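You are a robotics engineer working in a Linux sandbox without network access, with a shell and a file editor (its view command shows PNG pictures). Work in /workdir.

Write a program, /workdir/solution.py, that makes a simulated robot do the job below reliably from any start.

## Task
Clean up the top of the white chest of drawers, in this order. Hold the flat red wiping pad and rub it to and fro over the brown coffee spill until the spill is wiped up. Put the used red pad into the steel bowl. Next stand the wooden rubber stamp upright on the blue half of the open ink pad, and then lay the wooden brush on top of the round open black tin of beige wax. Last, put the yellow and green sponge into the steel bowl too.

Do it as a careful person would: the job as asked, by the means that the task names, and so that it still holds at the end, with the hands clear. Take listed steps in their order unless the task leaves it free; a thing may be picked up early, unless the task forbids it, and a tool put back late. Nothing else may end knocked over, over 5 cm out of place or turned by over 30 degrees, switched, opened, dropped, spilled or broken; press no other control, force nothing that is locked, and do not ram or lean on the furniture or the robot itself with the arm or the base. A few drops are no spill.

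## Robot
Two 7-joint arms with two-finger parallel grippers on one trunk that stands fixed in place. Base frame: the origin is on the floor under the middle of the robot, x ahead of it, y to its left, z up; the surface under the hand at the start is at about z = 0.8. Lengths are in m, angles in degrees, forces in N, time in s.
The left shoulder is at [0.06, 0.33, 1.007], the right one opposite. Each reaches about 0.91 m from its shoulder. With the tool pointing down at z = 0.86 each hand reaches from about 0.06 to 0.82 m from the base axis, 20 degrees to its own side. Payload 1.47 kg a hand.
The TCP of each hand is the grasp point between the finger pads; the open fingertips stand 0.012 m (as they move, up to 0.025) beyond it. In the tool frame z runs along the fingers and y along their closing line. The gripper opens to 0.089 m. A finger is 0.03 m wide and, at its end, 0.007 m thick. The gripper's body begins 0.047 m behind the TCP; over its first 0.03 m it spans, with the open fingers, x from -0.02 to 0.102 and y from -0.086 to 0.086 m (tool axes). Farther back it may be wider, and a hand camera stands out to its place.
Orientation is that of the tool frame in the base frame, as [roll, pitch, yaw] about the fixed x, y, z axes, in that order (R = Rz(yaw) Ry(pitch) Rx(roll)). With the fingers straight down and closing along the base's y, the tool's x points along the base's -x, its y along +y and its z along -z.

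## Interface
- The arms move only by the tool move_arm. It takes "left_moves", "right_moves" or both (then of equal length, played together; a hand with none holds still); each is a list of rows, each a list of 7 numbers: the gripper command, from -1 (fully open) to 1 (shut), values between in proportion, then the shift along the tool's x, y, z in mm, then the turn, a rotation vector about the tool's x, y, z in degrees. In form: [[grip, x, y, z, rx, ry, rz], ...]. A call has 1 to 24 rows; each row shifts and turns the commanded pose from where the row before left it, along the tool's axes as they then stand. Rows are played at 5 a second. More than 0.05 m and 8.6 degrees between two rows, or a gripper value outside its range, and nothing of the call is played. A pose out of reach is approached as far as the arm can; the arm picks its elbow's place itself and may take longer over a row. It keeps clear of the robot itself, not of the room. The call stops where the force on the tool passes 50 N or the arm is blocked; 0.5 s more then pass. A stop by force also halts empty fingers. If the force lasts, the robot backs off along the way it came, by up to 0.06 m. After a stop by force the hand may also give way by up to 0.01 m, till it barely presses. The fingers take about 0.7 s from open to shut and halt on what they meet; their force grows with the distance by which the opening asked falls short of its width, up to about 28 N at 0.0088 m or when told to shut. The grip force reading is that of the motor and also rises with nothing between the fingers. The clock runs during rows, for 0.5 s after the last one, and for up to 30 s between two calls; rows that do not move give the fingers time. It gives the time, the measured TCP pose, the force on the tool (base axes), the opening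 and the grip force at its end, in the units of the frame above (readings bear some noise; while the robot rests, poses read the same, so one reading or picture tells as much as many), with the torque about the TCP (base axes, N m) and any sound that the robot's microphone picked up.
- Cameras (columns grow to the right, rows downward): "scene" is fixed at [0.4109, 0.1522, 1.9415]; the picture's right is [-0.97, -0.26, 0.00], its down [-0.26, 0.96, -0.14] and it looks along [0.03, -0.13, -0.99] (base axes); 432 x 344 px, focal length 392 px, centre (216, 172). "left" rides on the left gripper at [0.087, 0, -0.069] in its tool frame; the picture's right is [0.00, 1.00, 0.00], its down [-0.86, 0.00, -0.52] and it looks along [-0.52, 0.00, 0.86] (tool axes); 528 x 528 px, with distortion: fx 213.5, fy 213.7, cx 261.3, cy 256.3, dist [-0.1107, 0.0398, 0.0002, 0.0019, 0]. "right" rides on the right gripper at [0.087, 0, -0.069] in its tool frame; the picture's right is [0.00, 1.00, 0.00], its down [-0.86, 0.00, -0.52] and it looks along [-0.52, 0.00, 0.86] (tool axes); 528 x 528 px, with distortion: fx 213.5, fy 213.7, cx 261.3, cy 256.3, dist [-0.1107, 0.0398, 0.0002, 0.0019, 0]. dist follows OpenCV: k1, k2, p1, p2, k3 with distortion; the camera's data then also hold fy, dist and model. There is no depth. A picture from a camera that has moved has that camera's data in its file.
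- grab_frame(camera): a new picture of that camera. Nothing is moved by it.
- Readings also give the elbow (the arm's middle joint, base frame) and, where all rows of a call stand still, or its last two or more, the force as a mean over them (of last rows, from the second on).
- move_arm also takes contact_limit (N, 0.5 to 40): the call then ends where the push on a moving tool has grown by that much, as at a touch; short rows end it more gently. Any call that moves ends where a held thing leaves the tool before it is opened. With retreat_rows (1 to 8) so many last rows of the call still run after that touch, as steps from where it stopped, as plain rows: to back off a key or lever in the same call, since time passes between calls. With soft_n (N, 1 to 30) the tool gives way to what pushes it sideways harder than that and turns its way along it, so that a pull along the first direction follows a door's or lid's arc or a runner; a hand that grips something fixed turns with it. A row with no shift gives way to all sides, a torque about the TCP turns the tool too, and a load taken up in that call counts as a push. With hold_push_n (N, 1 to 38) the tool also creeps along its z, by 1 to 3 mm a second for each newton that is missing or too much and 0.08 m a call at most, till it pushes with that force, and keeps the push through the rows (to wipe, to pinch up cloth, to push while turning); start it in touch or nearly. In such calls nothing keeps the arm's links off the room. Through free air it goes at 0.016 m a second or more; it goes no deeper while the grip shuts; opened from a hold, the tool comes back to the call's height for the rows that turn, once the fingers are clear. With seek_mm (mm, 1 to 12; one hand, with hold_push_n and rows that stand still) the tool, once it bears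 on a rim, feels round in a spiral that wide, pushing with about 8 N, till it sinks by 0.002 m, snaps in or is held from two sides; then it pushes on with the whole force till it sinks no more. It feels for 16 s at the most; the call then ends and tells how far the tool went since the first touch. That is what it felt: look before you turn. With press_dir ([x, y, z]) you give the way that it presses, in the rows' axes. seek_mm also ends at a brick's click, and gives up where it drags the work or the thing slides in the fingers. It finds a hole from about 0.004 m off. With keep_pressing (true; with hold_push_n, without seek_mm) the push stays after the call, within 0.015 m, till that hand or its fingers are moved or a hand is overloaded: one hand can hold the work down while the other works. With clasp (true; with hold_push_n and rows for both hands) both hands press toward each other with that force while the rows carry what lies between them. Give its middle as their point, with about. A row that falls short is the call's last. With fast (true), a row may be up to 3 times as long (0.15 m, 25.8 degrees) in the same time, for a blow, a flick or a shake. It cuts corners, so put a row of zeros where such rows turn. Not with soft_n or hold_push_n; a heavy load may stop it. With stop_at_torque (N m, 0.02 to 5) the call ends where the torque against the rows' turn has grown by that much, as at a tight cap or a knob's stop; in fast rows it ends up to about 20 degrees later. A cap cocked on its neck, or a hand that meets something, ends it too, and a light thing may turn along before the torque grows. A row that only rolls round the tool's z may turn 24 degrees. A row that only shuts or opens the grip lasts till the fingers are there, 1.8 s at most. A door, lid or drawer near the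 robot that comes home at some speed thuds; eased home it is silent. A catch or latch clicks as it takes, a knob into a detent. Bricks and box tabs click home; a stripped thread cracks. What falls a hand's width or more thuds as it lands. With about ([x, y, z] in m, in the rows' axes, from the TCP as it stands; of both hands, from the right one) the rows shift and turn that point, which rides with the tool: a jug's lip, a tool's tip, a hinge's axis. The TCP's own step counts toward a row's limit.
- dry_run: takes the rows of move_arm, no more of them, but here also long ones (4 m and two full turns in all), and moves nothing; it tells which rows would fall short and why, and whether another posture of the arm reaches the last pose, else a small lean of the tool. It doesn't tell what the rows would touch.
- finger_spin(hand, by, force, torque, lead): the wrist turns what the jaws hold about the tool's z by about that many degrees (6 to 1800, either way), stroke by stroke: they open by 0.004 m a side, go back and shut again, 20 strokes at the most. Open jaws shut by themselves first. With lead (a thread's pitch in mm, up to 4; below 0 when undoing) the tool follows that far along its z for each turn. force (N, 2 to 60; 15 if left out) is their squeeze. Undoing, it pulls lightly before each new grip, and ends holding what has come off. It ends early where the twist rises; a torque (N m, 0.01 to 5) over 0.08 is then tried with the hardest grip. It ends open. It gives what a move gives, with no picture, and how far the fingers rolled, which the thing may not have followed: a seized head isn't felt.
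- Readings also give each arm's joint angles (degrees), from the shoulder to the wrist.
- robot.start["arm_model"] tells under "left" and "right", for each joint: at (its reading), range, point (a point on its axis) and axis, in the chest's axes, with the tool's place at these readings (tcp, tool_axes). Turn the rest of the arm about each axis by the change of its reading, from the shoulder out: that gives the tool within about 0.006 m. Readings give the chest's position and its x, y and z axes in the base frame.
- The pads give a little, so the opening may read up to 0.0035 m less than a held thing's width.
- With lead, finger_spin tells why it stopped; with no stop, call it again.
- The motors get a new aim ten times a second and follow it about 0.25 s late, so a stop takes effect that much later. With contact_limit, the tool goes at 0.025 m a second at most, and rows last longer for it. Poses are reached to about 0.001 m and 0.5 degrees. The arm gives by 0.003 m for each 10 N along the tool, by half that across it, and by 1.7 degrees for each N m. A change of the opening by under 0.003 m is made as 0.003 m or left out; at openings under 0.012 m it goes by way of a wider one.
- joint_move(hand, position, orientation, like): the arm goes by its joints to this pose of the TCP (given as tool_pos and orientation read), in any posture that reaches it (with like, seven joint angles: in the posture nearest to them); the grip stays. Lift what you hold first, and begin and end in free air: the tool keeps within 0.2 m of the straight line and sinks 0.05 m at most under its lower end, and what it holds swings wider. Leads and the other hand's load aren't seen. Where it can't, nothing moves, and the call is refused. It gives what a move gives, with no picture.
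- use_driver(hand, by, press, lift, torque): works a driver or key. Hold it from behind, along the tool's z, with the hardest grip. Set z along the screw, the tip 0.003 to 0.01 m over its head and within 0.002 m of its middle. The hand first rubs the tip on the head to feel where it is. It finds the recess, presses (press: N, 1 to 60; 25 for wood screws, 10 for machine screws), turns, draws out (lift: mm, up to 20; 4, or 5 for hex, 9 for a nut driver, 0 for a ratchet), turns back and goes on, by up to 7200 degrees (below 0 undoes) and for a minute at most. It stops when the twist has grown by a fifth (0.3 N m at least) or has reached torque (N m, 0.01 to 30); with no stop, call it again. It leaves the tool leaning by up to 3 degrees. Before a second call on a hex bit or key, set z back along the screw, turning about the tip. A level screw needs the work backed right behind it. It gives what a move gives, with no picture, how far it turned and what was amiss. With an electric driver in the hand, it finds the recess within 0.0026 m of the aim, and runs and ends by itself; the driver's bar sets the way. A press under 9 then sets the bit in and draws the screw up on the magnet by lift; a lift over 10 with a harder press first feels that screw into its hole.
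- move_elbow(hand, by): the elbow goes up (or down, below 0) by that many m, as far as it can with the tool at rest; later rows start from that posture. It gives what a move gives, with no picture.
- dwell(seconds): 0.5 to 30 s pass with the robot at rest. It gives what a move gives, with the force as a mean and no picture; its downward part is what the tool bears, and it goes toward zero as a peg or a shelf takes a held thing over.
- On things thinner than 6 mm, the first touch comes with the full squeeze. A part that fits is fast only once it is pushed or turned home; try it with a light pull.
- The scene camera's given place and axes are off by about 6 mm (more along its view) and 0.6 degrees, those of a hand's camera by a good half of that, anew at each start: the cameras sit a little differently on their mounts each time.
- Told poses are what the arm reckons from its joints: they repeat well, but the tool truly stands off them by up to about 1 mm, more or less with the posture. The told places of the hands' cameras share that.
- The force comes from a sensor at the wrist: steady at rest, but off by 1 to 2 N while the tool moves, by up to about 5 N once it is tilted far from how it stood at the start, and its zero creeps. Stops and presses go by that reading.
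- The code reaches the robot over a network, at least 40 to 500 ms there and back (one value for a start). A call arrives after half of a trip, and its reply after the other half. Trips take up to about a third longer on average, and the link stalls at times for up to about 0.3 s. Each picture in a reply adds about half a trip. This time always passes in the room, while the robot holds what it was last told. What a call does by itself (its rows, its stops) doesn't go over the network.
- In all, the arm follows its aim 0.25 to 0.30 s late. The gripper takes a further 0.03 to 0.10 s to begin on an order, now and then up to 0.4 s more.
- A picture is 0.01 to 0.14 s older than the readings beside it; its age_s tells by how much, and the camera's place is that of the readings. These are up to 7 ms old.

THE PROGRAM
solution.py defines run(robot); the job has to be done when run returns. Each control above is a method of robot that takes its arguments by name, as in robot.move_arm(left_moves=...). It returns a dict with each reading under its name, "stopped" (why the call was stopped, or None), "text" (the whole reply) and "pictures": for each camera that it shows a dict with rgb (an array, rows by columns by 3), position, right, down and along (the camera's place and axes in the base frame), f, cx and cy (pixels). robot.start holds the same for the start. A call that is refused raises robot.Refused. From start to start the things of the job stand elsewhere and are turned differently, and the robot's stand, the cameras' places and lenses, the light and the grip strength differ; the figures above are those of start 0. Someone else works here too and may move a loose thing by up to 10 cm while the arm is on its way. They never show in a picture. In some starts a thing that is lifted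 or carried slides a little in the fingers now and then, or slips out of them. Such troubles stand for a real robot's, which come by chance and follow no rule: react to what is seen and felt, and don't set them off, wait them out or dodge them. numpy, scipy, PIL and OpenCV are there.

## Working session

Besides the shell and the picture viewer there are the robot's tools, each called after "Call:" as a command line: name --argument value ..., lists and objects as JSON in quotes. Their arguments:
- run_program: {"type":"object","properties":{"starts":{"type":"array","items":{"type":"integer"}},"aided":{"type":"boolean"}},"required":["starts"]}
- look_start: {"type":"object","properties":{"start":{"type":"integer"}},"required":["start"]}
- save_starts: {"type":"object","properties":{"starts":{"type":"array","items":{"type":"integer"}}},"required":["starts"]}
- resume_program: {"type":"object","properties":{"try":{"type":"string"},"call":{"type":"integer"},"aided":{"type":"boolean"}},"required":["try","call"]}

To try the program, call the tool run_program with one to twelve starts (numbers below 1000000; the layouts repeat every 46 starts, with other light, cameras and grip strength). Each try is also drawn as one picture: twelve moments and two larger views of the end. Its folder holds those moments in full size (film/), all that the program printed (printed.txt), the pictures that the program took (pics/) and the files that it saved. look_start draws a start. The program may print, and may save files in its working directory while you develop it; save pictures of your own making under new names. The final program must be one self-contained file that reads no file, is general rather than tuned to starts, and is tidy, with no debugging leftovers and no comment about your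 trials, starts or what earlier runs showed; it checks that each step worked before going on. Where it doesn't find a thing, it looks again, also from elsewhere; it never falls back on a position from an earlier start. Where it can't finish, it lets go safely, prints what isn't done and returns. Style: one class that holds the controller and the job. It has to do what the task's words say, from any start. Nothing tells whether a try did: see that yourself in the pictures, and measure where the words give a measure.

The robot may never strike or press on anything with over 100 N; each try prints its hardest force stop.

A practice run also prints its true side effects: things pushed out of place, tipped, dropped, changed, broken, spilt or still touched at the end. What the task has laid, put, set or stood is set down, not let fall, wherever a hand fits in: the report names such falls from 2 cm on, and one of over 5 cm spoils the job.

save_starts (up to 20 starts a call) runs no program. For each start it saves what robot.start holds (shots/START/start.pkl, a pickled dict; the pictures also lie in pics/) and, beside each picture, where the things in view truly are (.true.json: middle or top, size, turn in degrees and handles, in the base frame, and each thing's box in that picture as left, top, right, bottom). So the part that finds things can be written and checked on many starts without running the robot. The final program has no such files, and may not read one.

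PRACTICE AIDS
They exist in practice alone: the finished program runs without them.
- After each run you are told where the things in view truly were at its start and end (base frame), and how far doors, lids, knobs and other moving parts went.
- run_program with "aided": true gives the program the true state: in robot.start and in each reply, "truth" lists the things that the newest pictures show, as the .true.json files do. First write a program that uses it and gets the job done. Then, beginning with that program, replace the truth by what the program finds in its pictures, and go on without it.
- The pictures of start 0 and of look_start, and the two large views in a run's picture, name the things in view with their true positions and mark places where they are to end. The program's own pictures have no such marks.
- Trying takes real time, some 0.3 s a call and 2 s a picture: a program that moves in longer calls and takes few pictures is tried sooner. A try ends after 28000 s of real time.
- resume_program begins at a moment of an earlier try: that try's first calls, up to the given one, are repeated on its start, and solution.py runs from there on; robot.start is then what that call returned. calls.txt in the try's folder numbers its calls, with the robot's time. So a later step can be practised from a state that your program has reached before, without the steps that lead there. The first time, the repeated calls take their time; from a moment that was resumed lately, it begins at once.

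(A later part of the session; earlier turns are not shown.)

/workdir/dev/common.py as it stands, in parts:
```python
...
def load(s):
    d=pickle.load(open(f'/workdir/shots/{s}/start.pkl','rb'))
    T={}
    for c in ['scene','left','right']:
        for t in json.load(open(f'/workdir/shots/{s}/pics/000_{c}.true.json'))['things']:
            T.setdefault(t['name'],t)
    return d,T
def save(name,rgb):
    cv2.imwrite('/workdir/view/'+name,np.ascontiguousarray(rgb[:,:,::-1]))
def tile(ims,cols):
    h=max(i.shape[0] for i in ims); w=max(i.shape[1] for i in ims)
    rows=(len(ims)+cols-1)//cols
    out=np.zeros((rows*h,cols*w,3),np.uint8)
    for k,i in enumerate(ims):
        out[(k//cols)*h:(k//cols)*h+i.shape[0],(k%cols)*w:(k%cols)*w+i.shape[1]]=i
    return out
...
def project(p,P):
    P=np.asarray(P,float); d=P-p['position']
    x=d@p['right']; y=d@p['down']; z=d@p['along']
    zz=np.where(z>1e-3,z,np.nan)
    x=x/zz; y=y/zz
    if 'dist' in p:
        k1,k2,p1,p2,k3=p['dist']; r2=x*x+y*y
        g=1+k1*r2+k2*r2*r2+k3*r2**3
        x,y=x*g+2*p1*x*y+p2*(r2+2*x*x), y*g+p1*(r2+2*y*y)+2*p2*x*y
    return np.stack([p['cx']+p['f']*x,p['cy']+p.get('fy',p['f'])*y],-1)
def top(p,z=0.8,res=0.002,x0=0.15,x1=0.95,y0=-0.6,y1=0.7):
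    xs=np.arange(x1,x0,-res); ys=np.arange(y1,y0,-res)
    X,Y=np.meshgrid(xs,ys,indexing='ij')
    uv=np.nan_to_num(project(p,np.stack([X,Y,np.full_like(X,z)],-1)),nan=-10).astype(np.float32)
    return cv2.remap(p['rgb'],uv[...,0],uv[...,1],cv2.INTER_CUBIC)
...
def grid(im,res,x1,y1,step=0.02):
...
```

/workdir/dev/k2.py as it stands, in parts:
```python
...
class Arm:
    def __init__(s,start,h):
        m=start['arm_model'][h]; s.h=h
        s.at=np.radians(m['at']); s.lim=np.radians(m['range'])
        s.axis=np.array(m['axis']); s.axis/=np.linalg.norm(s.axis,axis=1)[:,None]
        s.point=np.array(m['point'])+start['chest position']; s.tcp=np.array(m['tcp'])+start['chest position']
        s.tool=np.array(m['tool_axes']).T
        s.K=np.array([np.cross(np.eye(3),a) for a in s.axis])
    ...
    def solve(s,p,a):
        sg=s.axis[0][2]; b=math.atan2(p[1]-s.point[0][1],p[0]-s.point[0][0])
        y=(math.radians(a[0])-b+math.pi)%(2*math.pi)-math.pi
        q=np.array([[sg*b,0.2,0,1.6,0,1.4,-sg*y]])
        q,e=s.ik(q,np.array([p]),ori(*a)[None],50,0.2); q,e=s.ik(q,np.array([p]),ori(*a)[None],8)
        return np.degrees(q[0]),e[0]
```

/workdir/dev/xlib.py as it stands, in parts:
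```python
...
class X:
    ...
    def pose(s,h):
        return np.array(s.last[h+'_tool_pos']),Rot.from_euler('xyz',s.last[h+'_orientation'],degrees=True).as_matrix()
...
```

View /workdir/view/m.png

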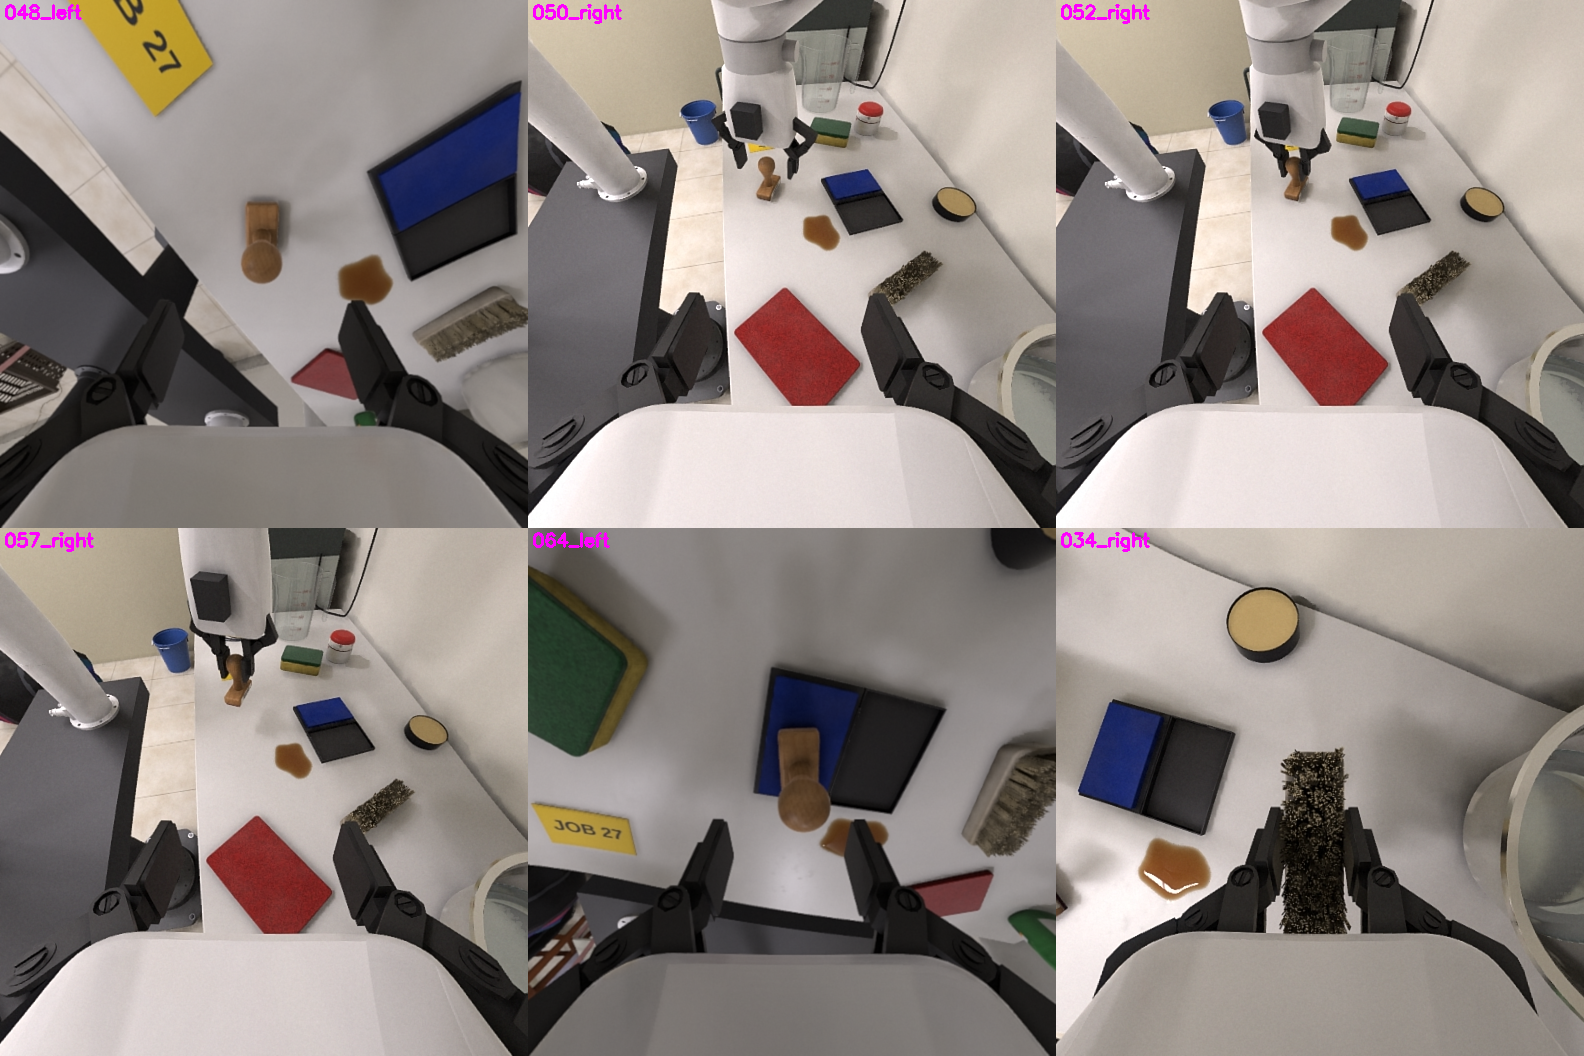

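```bash
mkdir -p /workdir/src && cd /workdir/src && cat > a_geom.py <<'EOF'
"""Clean up the top of the chest of drawers.

The spill is wiped up with the red pad, the pad goes into the bowl, the stamp onto the ink
pad, the brush onto the wax tin and the sponge into the bowl.

Things are found by fitting their outlines to colour masks of the hand cameras' pictures,
mapped onto the plane of the top. Grasps and ways are chosen with a model of the arms and of
the room. A pose is (x, y, z, yaw, tilt, roll): with all angles 0 the fingers point down and
the camera is on the far side; tilt leans the fingertips toward the camera's side.
"""
import math
from types import SimpleNamespace as Record

import cv2
import numpy as np
from scipy.spatial.transform import Rotation

TOP = 0.8  # height of the chest's top
DEPTH, WIDTH = 0.49, 1.04  # its size
WALL_GAP = 0.022  # from its back edge to the wall
SHELF_DEPTH, SHELF_HEIGHT = 0.30, 1.39  # the shelf on that wall
SIDES = {"left": 1, "right": -1}
OPEN = 0.0887  # widest gap of the fingers
UP = np.array([0.0, 0.0, 1.0])

CELL = 0.002  # grid on the plane of the top that pictures are mapped onto
ORIGIN = np.array([0.10, -0.76])
GRID = np.stack(np.mgrid[:480, :800], -1) * CELL + ORIGIN


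# ---------------------------------------------------------------- geometry

def frames(angles):
    """Tool axes for (yaw, tilt, roll)."""
    angles = np.asarray(angles, float)
    turn = Rotation.from_euler("ZYX", angles.reshape(-1, 3) * [1, -1, 1], degrees=True)
    return (turn.as_matrix() * [1, -1, -1]).reshape(angles.shape[:-1] + (3, 3))


def angles_of(axes):
    """(yaw, tilt, roll) for tool axes."""
    turn = Rotation.from_matrix(axes.reshape(-1, 3, 3) * [1, -1, -1])
    return (turn.as_euler("ZYX", degrees=True) * [1, -1, 1]).reshape(axes.shape[:-2] + (3,))


def spin(yaw):
    """Rotation about the vertical."""
    c, s = math.cos(math.radians(yaw)), math.sin(math.radians(yaw))
    return np.array([[c, -s, 0], [s, c, 0], [0, 0, 1.0]])


def heading(yaw):
    """Level unit vectors in these directions."""
    yaw = np.radians(yaw)
    return np.stack([np.cos(yaw), np.sin(yaw), np.zeros_like(yaw)], -1)


def bearing(vector):
    return np.degrees(np.arctan2(vector[..., 1], vector[..., 0]))


def wrap(angle, period=360):
    return (angle + period / 2) % period - period / 2


def norm(vector):
    return np.linalg.norm(vector, axis=-1)


def combinations(*choices):
    """One array for each list of choices, together running through all combinations."""
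    return [grid.ravel() for grid in np.meshgrid(*choices, indexing="ij")]


def shifted(pose, shift):
    return pose + np.concatenate([shift, np.zeros_like(shift)], -1)


def lifted(pose, rise):
    """The pose backed off by this height, between straight up and along the fingers."""
    back = heading(pose[..., 3]) * np.tan(np.radians(pose[..., 4:5].clip(0) / 2))
    return shifted(pose, (UP - back) * np.asarray(rise)[..., None])


def between(a, b, steps):
    """Evenly spaced poses after a, up to b."""
    part = np.linspace(0, 1, steps + 1)[1:, None]
    return a[..., None, :] + (b - a)[..., None, :] * part


def carried(poses, points):
    """Points given in the tool frame, at these poses."""
    return points @ np.swapaxes(frames(poses[..., 3:]), -1, -2) + poses[..., None, :3]


# ---------------------------------------------------------------- the things

def block(length, width, low, high, y=0.0):
    return np.stack(combinations([-length / 2, length / 2], [y - width / 2, y + width / 2], [low, high]), -1)


def lathe(*rings):
    """Corners of a round body, from its (radius, height) profile."""
    return np.concatenate([heading(np.arange(0, 360, 20.0)) * r + UP * z for r, z in rings])


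# Convex parts; the origin is under the middle of a thing and x runs along it.
SHAPES = {
    "pad": [block(0.15, 0.10, 0, 0.009)],
    "stamp": [block(0.062, 0.032, 0, 0.02), lathe((0.008, 0.02), (0.008, 0.04)),
              lathe((0.008, 0.038), (0.016, 0.06), (0.014, 0.07), (0.006, 0.078))],
    "brush": [block(0.12, 0.036, 0, 0.036)],
    "sponge": [block(0.09, 0.06, 0, 0.032)],
    "ink pad": [block(0.11, 0.072, 0, 0.014), block(0.11, 0.072, 0, 0.007, y=0.073)],
    "tin": [lathe((0.038, 0), (0.038, 0.018))],
    "bowl": [lathe((0.068, 0), (0.113, 0.096))],
}
FELT = block(0.10, 0.062, 0.010, 0.014)
WAX = lathe((0.0355, 0.016))
KNOB = 0.061  # height of the middle of the stamp's knob
RIM_RADIUS, RIM_HEIGHT = 0.107, 0.095

# Hue, saturation and value ranges, with the white of the top as value 1.
COLOURS = {
    "red": [((-14, 12), (0.40, 1), (0.12, 2))],
    "blue": [((212, 250), (0.40, 1), (0.2, 2))],
    "beige": [((34, 48), (0.27, 0.58), (0.72, 2))],
    "wood": [((19, 36), (0.27, 0.66), (0.25, 2))],
    "bristle": [((33, 58), (0.11, 0.50), (0.07, 0.82))],
    "green": [((95, 160), (0.20, 1), (0.15, 1))],
    "sponge": [((95, 160), (0.20, 1), (0.15, 1)), ((43, 95), (0.42, 1), (0.2, 2))],
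    "brown": [((14, 36), (0.45, 1), (0.25, 1.2))],
}


def resting(colour, parts, axis=(0, 0, 0), lift=0.0, period=180, doubt=0.0):
    """One way for a thing to rest: how it is tipped, and which parts show which colour."""
    tip = Rotation.from_rotvec(axis, degrees=True).as_matrix()
    return Record(colour=colour, parts=parts, tip=tip, lift=lift, period=period, doubt=doubt)


RESTS = {
    "pad": [resting("red", SHAPES["pad"])],
    "ink pad": [resting("blue", [FELT])],
    "tin": [resting("beige", [WAX], period=0)],
    "brush": [resting("bristle", SHAPES["brush"])],
    "stamp": [resting("wood", SHAPES["stamp"]),
              resting("wood", SHAPES["stamp"], (90, 0, 0), 0.016, 360, 0.03),
              resting("wood", SHAPES["stamp"], (0, 90, 0), 0.031, 360, 0.06),
              resting("wood", SHAPES["stamp"], (0, 110, 0), 0.036, 360, 0.06)],
    "sponge": [resting("green", [block(0.088, 0.058, 0.025, 0.032)]),
               resting("sponge", SHAPES["sponge"], doubt=0.3),
               resting("sponge", SHAPES["sponge"], (90, 0, 0), 0.03, doubt=0.35)],
}


def placed(thing, parts=None):
    """The corners of a thing's parts in the base frame."""
    return [part @ thing.axes.T + thing.at for part in parts or SHAPES[thing.name]]


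def prism(corners):
    """An upright rounded box round these corners: middle, yaw, half sizes, rounding, top."""
    flat = corners[:, :2].astype(np.float32)
    middle, size, yaw = cv2.minAreaRect(flat)
    centre, radius = cv2.minEnclosingCircle(flat)
    if math.pi * radius ** 2 < size[0] * size[1]:
        return Record(at=np.array(centre), yaw=0.0, half=np.zeros(2), round=radius, top=corners[:, 2].max())
    return Record(at=np.array(middle), yaw=yaw, half=np.array(size) / 2, round=0.0, top=corners[:, 2].max())


def beside(box, points):
    """Level distance of points from a prism; below 0 inside it."""
    local = np.abs((points[..., :2] - box.at) @ spin(box.yaw)[:2, :2]) - box.half
    u, v = local[..., 0], local[..., 1]
    return np.hypot(u.clip(0), v.clip(0)) + np.maximum(u, v).clip(None, 0) - box.round


# ---------------------------------------------------------------- the arms

def arm_model(start, hand):
    given = start["arm_model"][hand]
    chest = np.array(start["chest position"])
    axis = np.array(given["axis"]) / norm(np.array(given["axis"]))[:, None]
    return Record(zero=np.radians(given["at"]), limits=np.radians(given["range"]), axis=axis,
                  cross=np.array([np.cross(np.eye(3), a) for a in axis]),
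                  point=np.array(given["point"]) + chest, tcp=np.array(given["tcp"]) + chest,
                  tool=np.array(given["tool_axes"]).T, shoulder=np.array(given["point"][0]) + chest)


def forward(arm, joints):
    """TCP, tool axes, and a point and the axis of each joint, for rows of joint angles."""
    turn = (joints - arm.zero)[..., None, None]
    steps = np.eye(3) + np.sin(turn) * arm.cross + (1 - np.cos(turn)) * (arm.cross @ arm.cross)
    axes, shift = np.broadcast_to(np.eye(3), (len(joints), 3, 3)), 0.0
    points, lines = np.empty((2, len(joints), 7, 3))
    for i in range(7):
        points[:, i], lines[:, i] = axes @ arm.point[i] + shift, axes @ arm.axis[i]
        axes = axes @ steps[:, i]
        shift = points[:, i] - axes @ arm.point[i]
    return axes @ arm.tcp + shift, axes @ arm.tool, points, lines


def inverse(arm, joints, poses, rounds, ease=0.0):
    """Damped least squares toward the poses; ease untwists the arm as far as they allow."""
    wanted = frames(poses[:, 3:])
    for _ in range(rounds):
        tcp, axes, points, lines = forward(arm, joints)
        turn = Rotation.from_matrix(wanted @ axes.transpose(0, 2, 1)).as_rotvec()
        error = np.c_[poses[:, :3] - tcp, 0.3 * turn]
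        miss = norm(error)
        error *= np.minimum(1, 0.1 / (miss + 1e-9))[:, None]
        slope = np.concatenate([np.cross(lines, tcp[:, None] - points), 0.3 * lines], 2)
        free = -ease * joints * [0, 0, 1, 0, 0.5, 0, 0]
        error -= (free[:, None] @ slope)[:, 0]
        gain = np.linalg.solve(slope.transpose(0, 2, 1) @ slope + 1e-4 * np.eye(6), error[..., None])
        joints = (joints + free + (slope @ gain)[..., 0]).clip(*arm.limits.T)
    return joints, miss


def easy_posture(arm, pose):
    """The posture with the elbow up and the wrist untwisted that reaches a pose."""
    sense, out = arm.axis[0, 2], bearing(pose[:3] - arm.shoulder)
    joints = np.radians([[sense * out, 10, 0, 100, 0, 80, -sense * wrap(pose[3] - out)]])
    joints, _ = inverse(arm, joints, pose[None], 40, ease=0.2)
    return inverse(arm, joints, pose[None], 5)[0][0]


def follow(arm, joints, ways):
    """The postures that the arm takes along each way, and whether it keeps up with the way."""
    joints = np.tile(joints, (len(ways), 1))
    postures, sound = [], np.ones(len(ways), bool)
    for poses in ways.transpose(1, 0, 2):
        after, miss = inverse(arm, joints, poses, 3)
        sound &= (miss < 0.002) & (np.abs(after - joints).max(1) < 0.6)
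        joints = after
        postures.append(joints)
    slack = np.minimum(joints - arm.limits[:, 0], arm.limits[:, 1] - joints).min(1)
    return np.stack(postures, 1), sound & (slack > 0.1)


def stretch(arm, poses):
    """The least distance from shoulder to wrist that these poses need; the arm has 0.648 m."""
    along = frames(poses[..., 3:])[..., 2]
    span = poses[..., :3] - 0.247 * along - arm.shoulder
    axial = (span * along).sum(-1)
    return np.hypot(np.sqrt(norm(span) ** 2 - axial ** 2) - 0.076, axial)


def finger_reach(gap):
    """How far the fingertips stand beyond the TCP; they swing forward as they close."""
    return math.sqrt(0.055 ** 2 - (gap / 2 - 0.0088) ** 2) - 0.030


def rod(a, b, radius):
    """Balls (x, y, z, radius) in a row."""
    count = 1 + math.ceil(norm(np.subtract(b, a)) / max(1.5 * radius, 0.011))
    return np.c_[np.linspace(a, b, count), np.full(count, radius)]


def packed(corners, radius):
    """Balls that fill the box round these corners."""
    low, high = corners.min(0), corners.max(0)
    inset = np.minimum(radius, (high - low) / 2)
    rows = [np.linspace(a, b, 1 + math.ceil((b - a) / (2.2 * radius))) for a, b in zip(low + inset, high - inset)]
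    return np.stack(combinations(*rows, [1.25 * radius]), -1)


def hand_balls(gap):
    """The gripper with its camera and the wrist, as balls in the tool frame."""
    inner, tip = gap / 2, finger_reach(gap)
    knuckle = 0.042 + 0.75 * inner
    half = [rod((x, inner + 0.004, tip - 0.004), (x, inner + 0.009, tip - 0.048), 0.004) for x in (-0.011, 0, 0.011)]
    for x in (-0.008, 0.008):
        half += [rod((x, inner + 0.012, tip - 0.054), (x, knuckle, tip - 0.068), 0.01),
                 rod((x, knuckle - 0.012, tip - 0.08), (x, 0.045, -0.085), 0.01),
                 rod((2 * x, 0.006, -0.051), (2 * x, 0.044, -0.051), 0.008)]
    half = np.concatenate(half)
    return np.concatenate([
        half, half * [1, -1, 1, 1],
        rod((0, -0.026, -0.074), (0, 0.026, -0.074), 0.028), rod((0, -0.018, -0.11), (0, 0.018, -0.11), 0.037),
        rod((0, 0, -0.16), (0, 0, -0.25), 0.05), rod((-0.043, 0, -0.087), (-0.043, 0, -0.105), 0.018),
        rod((0.094, 0, -0.064), (0.094, 0, -0.086), 0.019), rod((0.045, 0, -0.117), (0.075, 0, -0.103), 0.01)])


LINK_RADII = np.array([0.07] * 4 + [0.06] * 5 + [0.07] * 2 + [0.05])


def arm_balls(arm, joints, tool_balls):
    """Centres and radii of balls that cover the arm and its tool, for rows of joint angles."""
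    tcp, axes, points, lines = forward(arm, joints)
    shoulder, elbow, wrist, forearm = points[:, 0], points[:, 3], points[:, 4], lines[:, 4]
    crook = wrist + forearm * ((elbow - wrist) * forearm).sum(1, keepdims=True)
    links = [between(shoulder, elbow, 4), between(crook, wrist, 7), between(wrist, tcp - 0.247 * axes[..., 2], 2)[:, :1]]
    tool = tool_balls[:, :3] @ axes.transpose(0, 2, 1) + tcp[:, None]
    return np.concatenate(links + [tool], 1), np.r_[LINK_RADII, tool_balls[:, 3]]


def unhidden(eye, points, centres, radii):
    """Which points the eye sees past these balls."""
    toward, rays = centres - eye, points - eye
    far = norm(toward)
    apart = (far > radii + 0.015) & (centres[:, 2] + radii > points[..., 2].min())
    cones = np.sqrt(1 - (radii[apart] / far[apart]) ** 2)
    cosines = (rays / norm(rays)[..., None]).astype(np.float32) @ (toward[apart] / far[apart, None]).T.astype(np.float32)
    return (cosines < cones).all(-1)

EOF
cat > b_vision.py <<'EOF'

# ---------------------------------------------------------------- pictures

def pixels(picture, points):
    """Where points appear in a picture; far outside it if they are behind the camera."""
    offset = points - picture["position"]
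    depth = offset @ picture["along"]
    x, y = (offset @ picture[axis] / np.maximum(depth, 1e-3) for axis in ("right", "down"))
    k1, k2, p1, p2, k3 = picture.get("dist", np.zeros(5))
    square = np.minimum(x * x + y * y, 100)
    gain = 1 + square * (k1 + square * (k2 + square * k3))
    u = picture["cx"] + picture["f"] * (x * gain + 2 * p1 * x * y + p2 * (square + 2 * x * x))
    v = picture["cy"] + picture.get("fy", picture["f"]) * (y * gain + p1 * (square + 2 * y * y) + 2 * p2 * x * y)
    return np.where(depth > 1e-3, u, -1e4), v


def in_frame(picture, u, v):
    rows, columns = picture["rgb"].shape[:2]
    return (u > 1) & (u < columns - 2) & (v > 1) & (v < rows - 2)


def on_top(flat, height=0.0):
    return np.concatenate([flat, np.full_like(flat[..., :1], TOP + height)], -1)


def grown(mask, distance):
    """The mask widened by a distance, or narrowed by one below 0."""
    size = 2 * round(abs(distance) / CELL) + 1
    disc = cv2.getStructuringElement(cv2.MORPH_ELLIPSE, (size, size))
    return (cv2.dilate if distance > 0 else cv2.erode)(mask.astype(np.uint8), disc) > 0


def make_view(picture, centres, radii, top):
    """A picture mapped onto the grid and balanced so that the top is white.

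    The balls are what of the robot may hide the top; top marks the cells that belong to it.
    """
    eye = np.array(picture["position"])
    u, v = pixels(picture, on_top(GRID))
    rgb = cv2.GaussianBlur(picture["rgb"].astype(np.float32), (0, 0), 0.7)
    rgb = cv2.remap(rgb, u.astype(np.float32), v.astype(np.float32), cv2.INTER_LINEAR)
    clear = unhidden(eye, on_top(GRID[2::4, 2::4]), centres, radii + 0.003)
    seen = in_frame(picture, u, v) & clear.repeat(4, 0).repeat(4, 1)
    sample = rgb[::3, ::3][(seen & top)[::3, ::3]]
    if len(sample) < 300:
        sample = picture["rgb"][::4, ::4].reshape(-1, 3).astype(np.float32)
    light = sample.sum(1) + 1
    bright = sample[light >= np.percentile(light, 40)]
    rgb /= np.median(bright, 0) + 1e-3
    hue, saturation, value = cv2.split(cv2.cvtColor(rgb, cv2.COLOR_RGB2HSV))
    return Record(eye=eye, rgb=rgb, seen=seen, hsv=(wrap(hue - 120) + 120, saturation, value), masks={})


def coloured(view, colour):
    if colour not in view.masks:
        mask = np.zeros_like(view.seen)
        for ranges in COLOURS[colour]:
            mask |= np.all([(a >= low) & (a <= high) for a, (low, high) in zip(view.hsv, ranges)], 0)
        view.masks[colour] = mask & view.seen
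    return view.masks[colour]


def cast(view, points):
    """The grid cells in front of which points appear in a view, as (row, column)."""
    scale = (view.eye[2] - TOP) / np.maximum(view.eye[2] - points[..., 2:], 0.02)
    return (view.eye[:2] + (points[..., :2] - view.eye[:2]) * scale - ORIGIN) / CELL


def outline(view, parts, window=(slice(0, GRID.shape[0]), slice(0, GRID.shape[1]))):
    """The cells of a window that convex parts cover in a view."""
    rows, columns = window
    mask = np.zeros((rows.stop - rows.start, columns.stop - columns.start), np.uint8)
    for part in parts:
        corners = (cast(view, part) - (rows.start, columns.start))[:, ::-1]
        cv2.fillConvexPoly(mask, cv2.convexHull((corners * 16).astype(np.int32)), 1, shift=4)
    return mask


def window_round(cells, margin):
    low = (cells.min(0) - margin / CELL).clip(0, np.subtract(GRID.shape[:2], 1)).astype(int)
    high = (cells.max(0) + margin / CELL).clip(low + 1, GRID.shape[:2]).astype(int)
    return slice(low[0], high[0]), slice(low[1], high[1])


def posed(name, rest, x, y, yaw, floor):
    return Record(name=name, rest=rest, yaw=yaw, floor=floor, axes=spin(yaw) @ rest.tip,
                  at=np.array([x, y, TOP + floor + rest.lift]))


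def fit(name, rest, views, evidence, middle, floor):
    """The pose near a middle whose outline best matches the evidence (+1 for, -1 against).

    Its quality is the share of the outline that has the colour, less that of a band round it.
    """
    corners = np.concatenate(rest.parts) @ rest.tip.T
    centre = (corners.min(0) + corners.max(0)) / 2
    radius = norm((corners - centre)[:, :2]).max()
    bounds = block(2 * radius, 2 * radius, 0, corners[:, 2].max() + rest.lift) + on_top(middle, floor)
    windows = [window_round(cast(view, bounds), 0.04) for view in views]
    weights = [(view.eye[2] - TOP) ** -2 for view in views]

    def thing_at(guess):
        return posed(name, rest, *(guess[:2] - (spin(guess[2]) @ centre)[:2]), guess[2], floor)

    def masks(guess):
        parts = placed(thing_at(guess), rest.parts)
        return [outline(view, parts, window) for view, window in zip(views, windows)]

    def total(found, maps):
        return sum(w * float((m * e[window]).sum()) for w, m, e, window in zip(weights, found, maps, windows))

    def score(guess):
        return total(masks(guess), evidence)

    best = max((np.r_[middle, yaw] for yaw in range(0, max(rest.period, 1), 20)), key=score)
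    high = score(best)
    for size in (8, 4, 2, 1, 0.5):
        steps = np.diag([0.001, 0.001, 1.5])[:3 if rest.period else 2] * size
        for _ in range(6):
            value, guess = max(((score(g), g) for g in best + np.r_[steps, -steps]), key=lambda pair: pair[0])
            if value <= high:
                break
            high, best = value, guess
    inside = masks(best)
    band = [grown(mask, 0.014) & ~grown(mask, 0.005) for mask in inside]
    hits, known = [e > 0 for e in evidence], [e != 0 for e in evidence]
    thing = thing_at(best)
    thing.shown = max(float((m * k[w]).sum()) / max(m.sum(), 1) for m, k, w in zip(inside, known, windows))
    thing.quality = (total(inside, hits) / (total(inside, known) + 1) - rest.doubt
                     - 1.5 * total(band, hits) / (total(band, known) + 1))
    return thing


def blobs(mask, least):
    """The connected patches of a mask with at least this area, the largest first."""
    count, labels, stats, _ = cv2.connectedComponentsWithStats(mask.astype(np.uint8))
    order = 1 + np.argsort(-stats[1:count, cv2.CC_STAT_AREA])
    return [labels == i for i in order if stats[i, cv2.CC_STAT_AREA] * CELL ** 2 >= least]


def slopes(view):
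    """The change of log brightness along x and y, 0 where the view sees nothing."""
    level = cv2.GaussianBlur(np.log(view.rgb.mean(2) + 0.05), (0, 0), 0.8)
    sound = grown(view.seen, -0.006)
    return [change * sound for change in np.gradient(level)], sound


def find_top(views):
    """The x of the front edge and the y of the right edge of the chest's top."""
    edges = []
    for axis, size, low, high, across in ((0, DEPTH, 0.12, 0.5, (-0.3, 0.4)), (1, WIDTH, -0.72, -0.25, (0.38, 0.7))):
        line, other = GRID[:, 0, 0] if axis == 0 else GRID[0, :, 1], GRID[..., 1 - axis]
        strength = np.zeros(len(line))
        for view in views:
            change, sound = slopes(view)
            usable = sound & (other > across[0]) & (other < across[1])
            strength += np.abs((change[axis].clip(-0.04, 0.04) * usable).sum(1 - axis))
        both = strength + np.interp(line + size, line, strength, right=0)
        edges.append(line[np.argmax(both * ((line > low) & (line < high)))])
    return edges


def find_rim(views, allowed):
    """The middle of the bowl, from the ring of edges that its rim shows, and the match."""
    reach = round(0.125 / CELL)
    x, y = np.mgrid[-reach:reach + 1, -reach:reach + 1] * CELL
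    ring = np.exp(-((np.hypot(x, y) - RIM_RADIUS) / 0.006) ** 2)
    ring /= ring.sum()
    twice = 2 * np.arctan2(y, x)
    match, known = np.zeros((2,) + GRID.shape[:2], np.float32)
    for view in views:
        (dx, dy), sound = slopes(view)
        square = dx * dx + dy * dy + 0.025 ** 2
        cells = cast(view, on_top(GRID, RIM_HEIGHT)).astype(np.float32)
        layers = np.stack([(dx * dx - dy * dy) / square, 2 * dx * dy / square, sound], -1).astype(np.float32)
        layers = cv2.split(cv2.remap(layers, cells[..., 1], cells[..., 0], cv2.INTER_LINEAR))
        for layer, kernel in zip(layers, (np.cos(twice), np.sin(twice))):
            match += cv2.filter2D(layer, -1, ring * kernel, borderType=cv2.BORDER_CONSTANT)
        known += cv2.filter2D(layers[2], -1, ring, borderType=cv2.BORDER_CONSTANT)
    quality = match / (known + 0.3) * allowed
    best = np.unravel_index(np.argmax(quality), quality.shape)
    return GRID[best], float(quality[best])

EOF
cat > ../dev/p1.py <<'EOF'
import sys,time,pickle
sys.path.insert(0,'/workdir/dev')
exec(open('/workdir/src/a_geom.py').read()+open('/workdir/src/b_vision.py').read())
from common import load,save,tile,label
np.set_printoptions(precision=3,suppress=True,linewidth=200)
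def chest(T):
    if 'job card' in T: return np.array(T['job card']['centre'][:2])-[0.43,0.35]
    return np.array(T['proofer spray']['centre'][:2])-[0.43,-0.332]
GUESS=(GRID[...,0]>0.36)&(GRID[...,0]<0.72)&(np.abs(GRID[...,1])<0.35)
def views_of(st,rd,pics):
    arms={h:arm_model(st,h) for h in SIDES}
    b=[arm_balls(arms[h],np.radians([rd[h+'_joint angles']]),hand_balls(rd[h+'_finger_gap'])) for h in SIDES]
    return [make_view(p,np.concatenate([x[0][0] for x in b]),np.concatenate([x[1] for x in b]),GUESS) for p in pics]
def show(v): return ((v.rgb*170).clip(0,255)*np.where(v.seen,1,0.5)[...,None]+np.where(v.seen,0,1)[...,None]*[60,0,60]).astype(np.uint8)[::-1,::-1]
if __name__=='__main__':
    ims=[]
    for s in (46,47,48):
        o=pickle.load(open(f'/workdir/runs/012_start{s}/survey.pkl','rb')); t=time.time()
        V=views_of(o['start'],o['start'],[o['start']['pictures'][h] for h in SIDES])+views_of(o['start'],o['park'],[o[h]['pictures'][h] for h in ('left','right','scene')])
        t1=time.time(); print(find_top(V[:4]),chest(load(s)[1]),find_rim(V[:4],True),load(s)[1]['steel bowl']['centre'],t1-t,time.time()-t1)
        if s<48: ims+=[show(v) for v in (V[0],V[3],V[4])]
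    save('m.png',tile(ims,2)); print(len(hand_balls(0.08)))
EOF
cd ../dev; python3 p1.py
```

```text
[np.float64(0.338), np.float64(-0.4)] [0. 0.] (array([ 0.694, -0.284]), 0.4561940133571625) [0.693, -0.281, 0.848] 0.1678164005279541 0.2582111358642578
[np.float64(0.33999999999999997), np.float64(-0.448)] [ 0.   -0.05] (array([ 0.722, -0.268]), 0.4141124188899994) [0.724, -0.263, 0.848] 0.1410210132598877 0.2568051815032959
[np.float64(0.28800000000000003), np.float64(-0.45)] [-0.05 -0.05] (array([ 0.672, -0.278]), 0.43807628750801086) [0.674, -0.276, 0.848] 0.1311047077178955 0.25366830825805664
96
```

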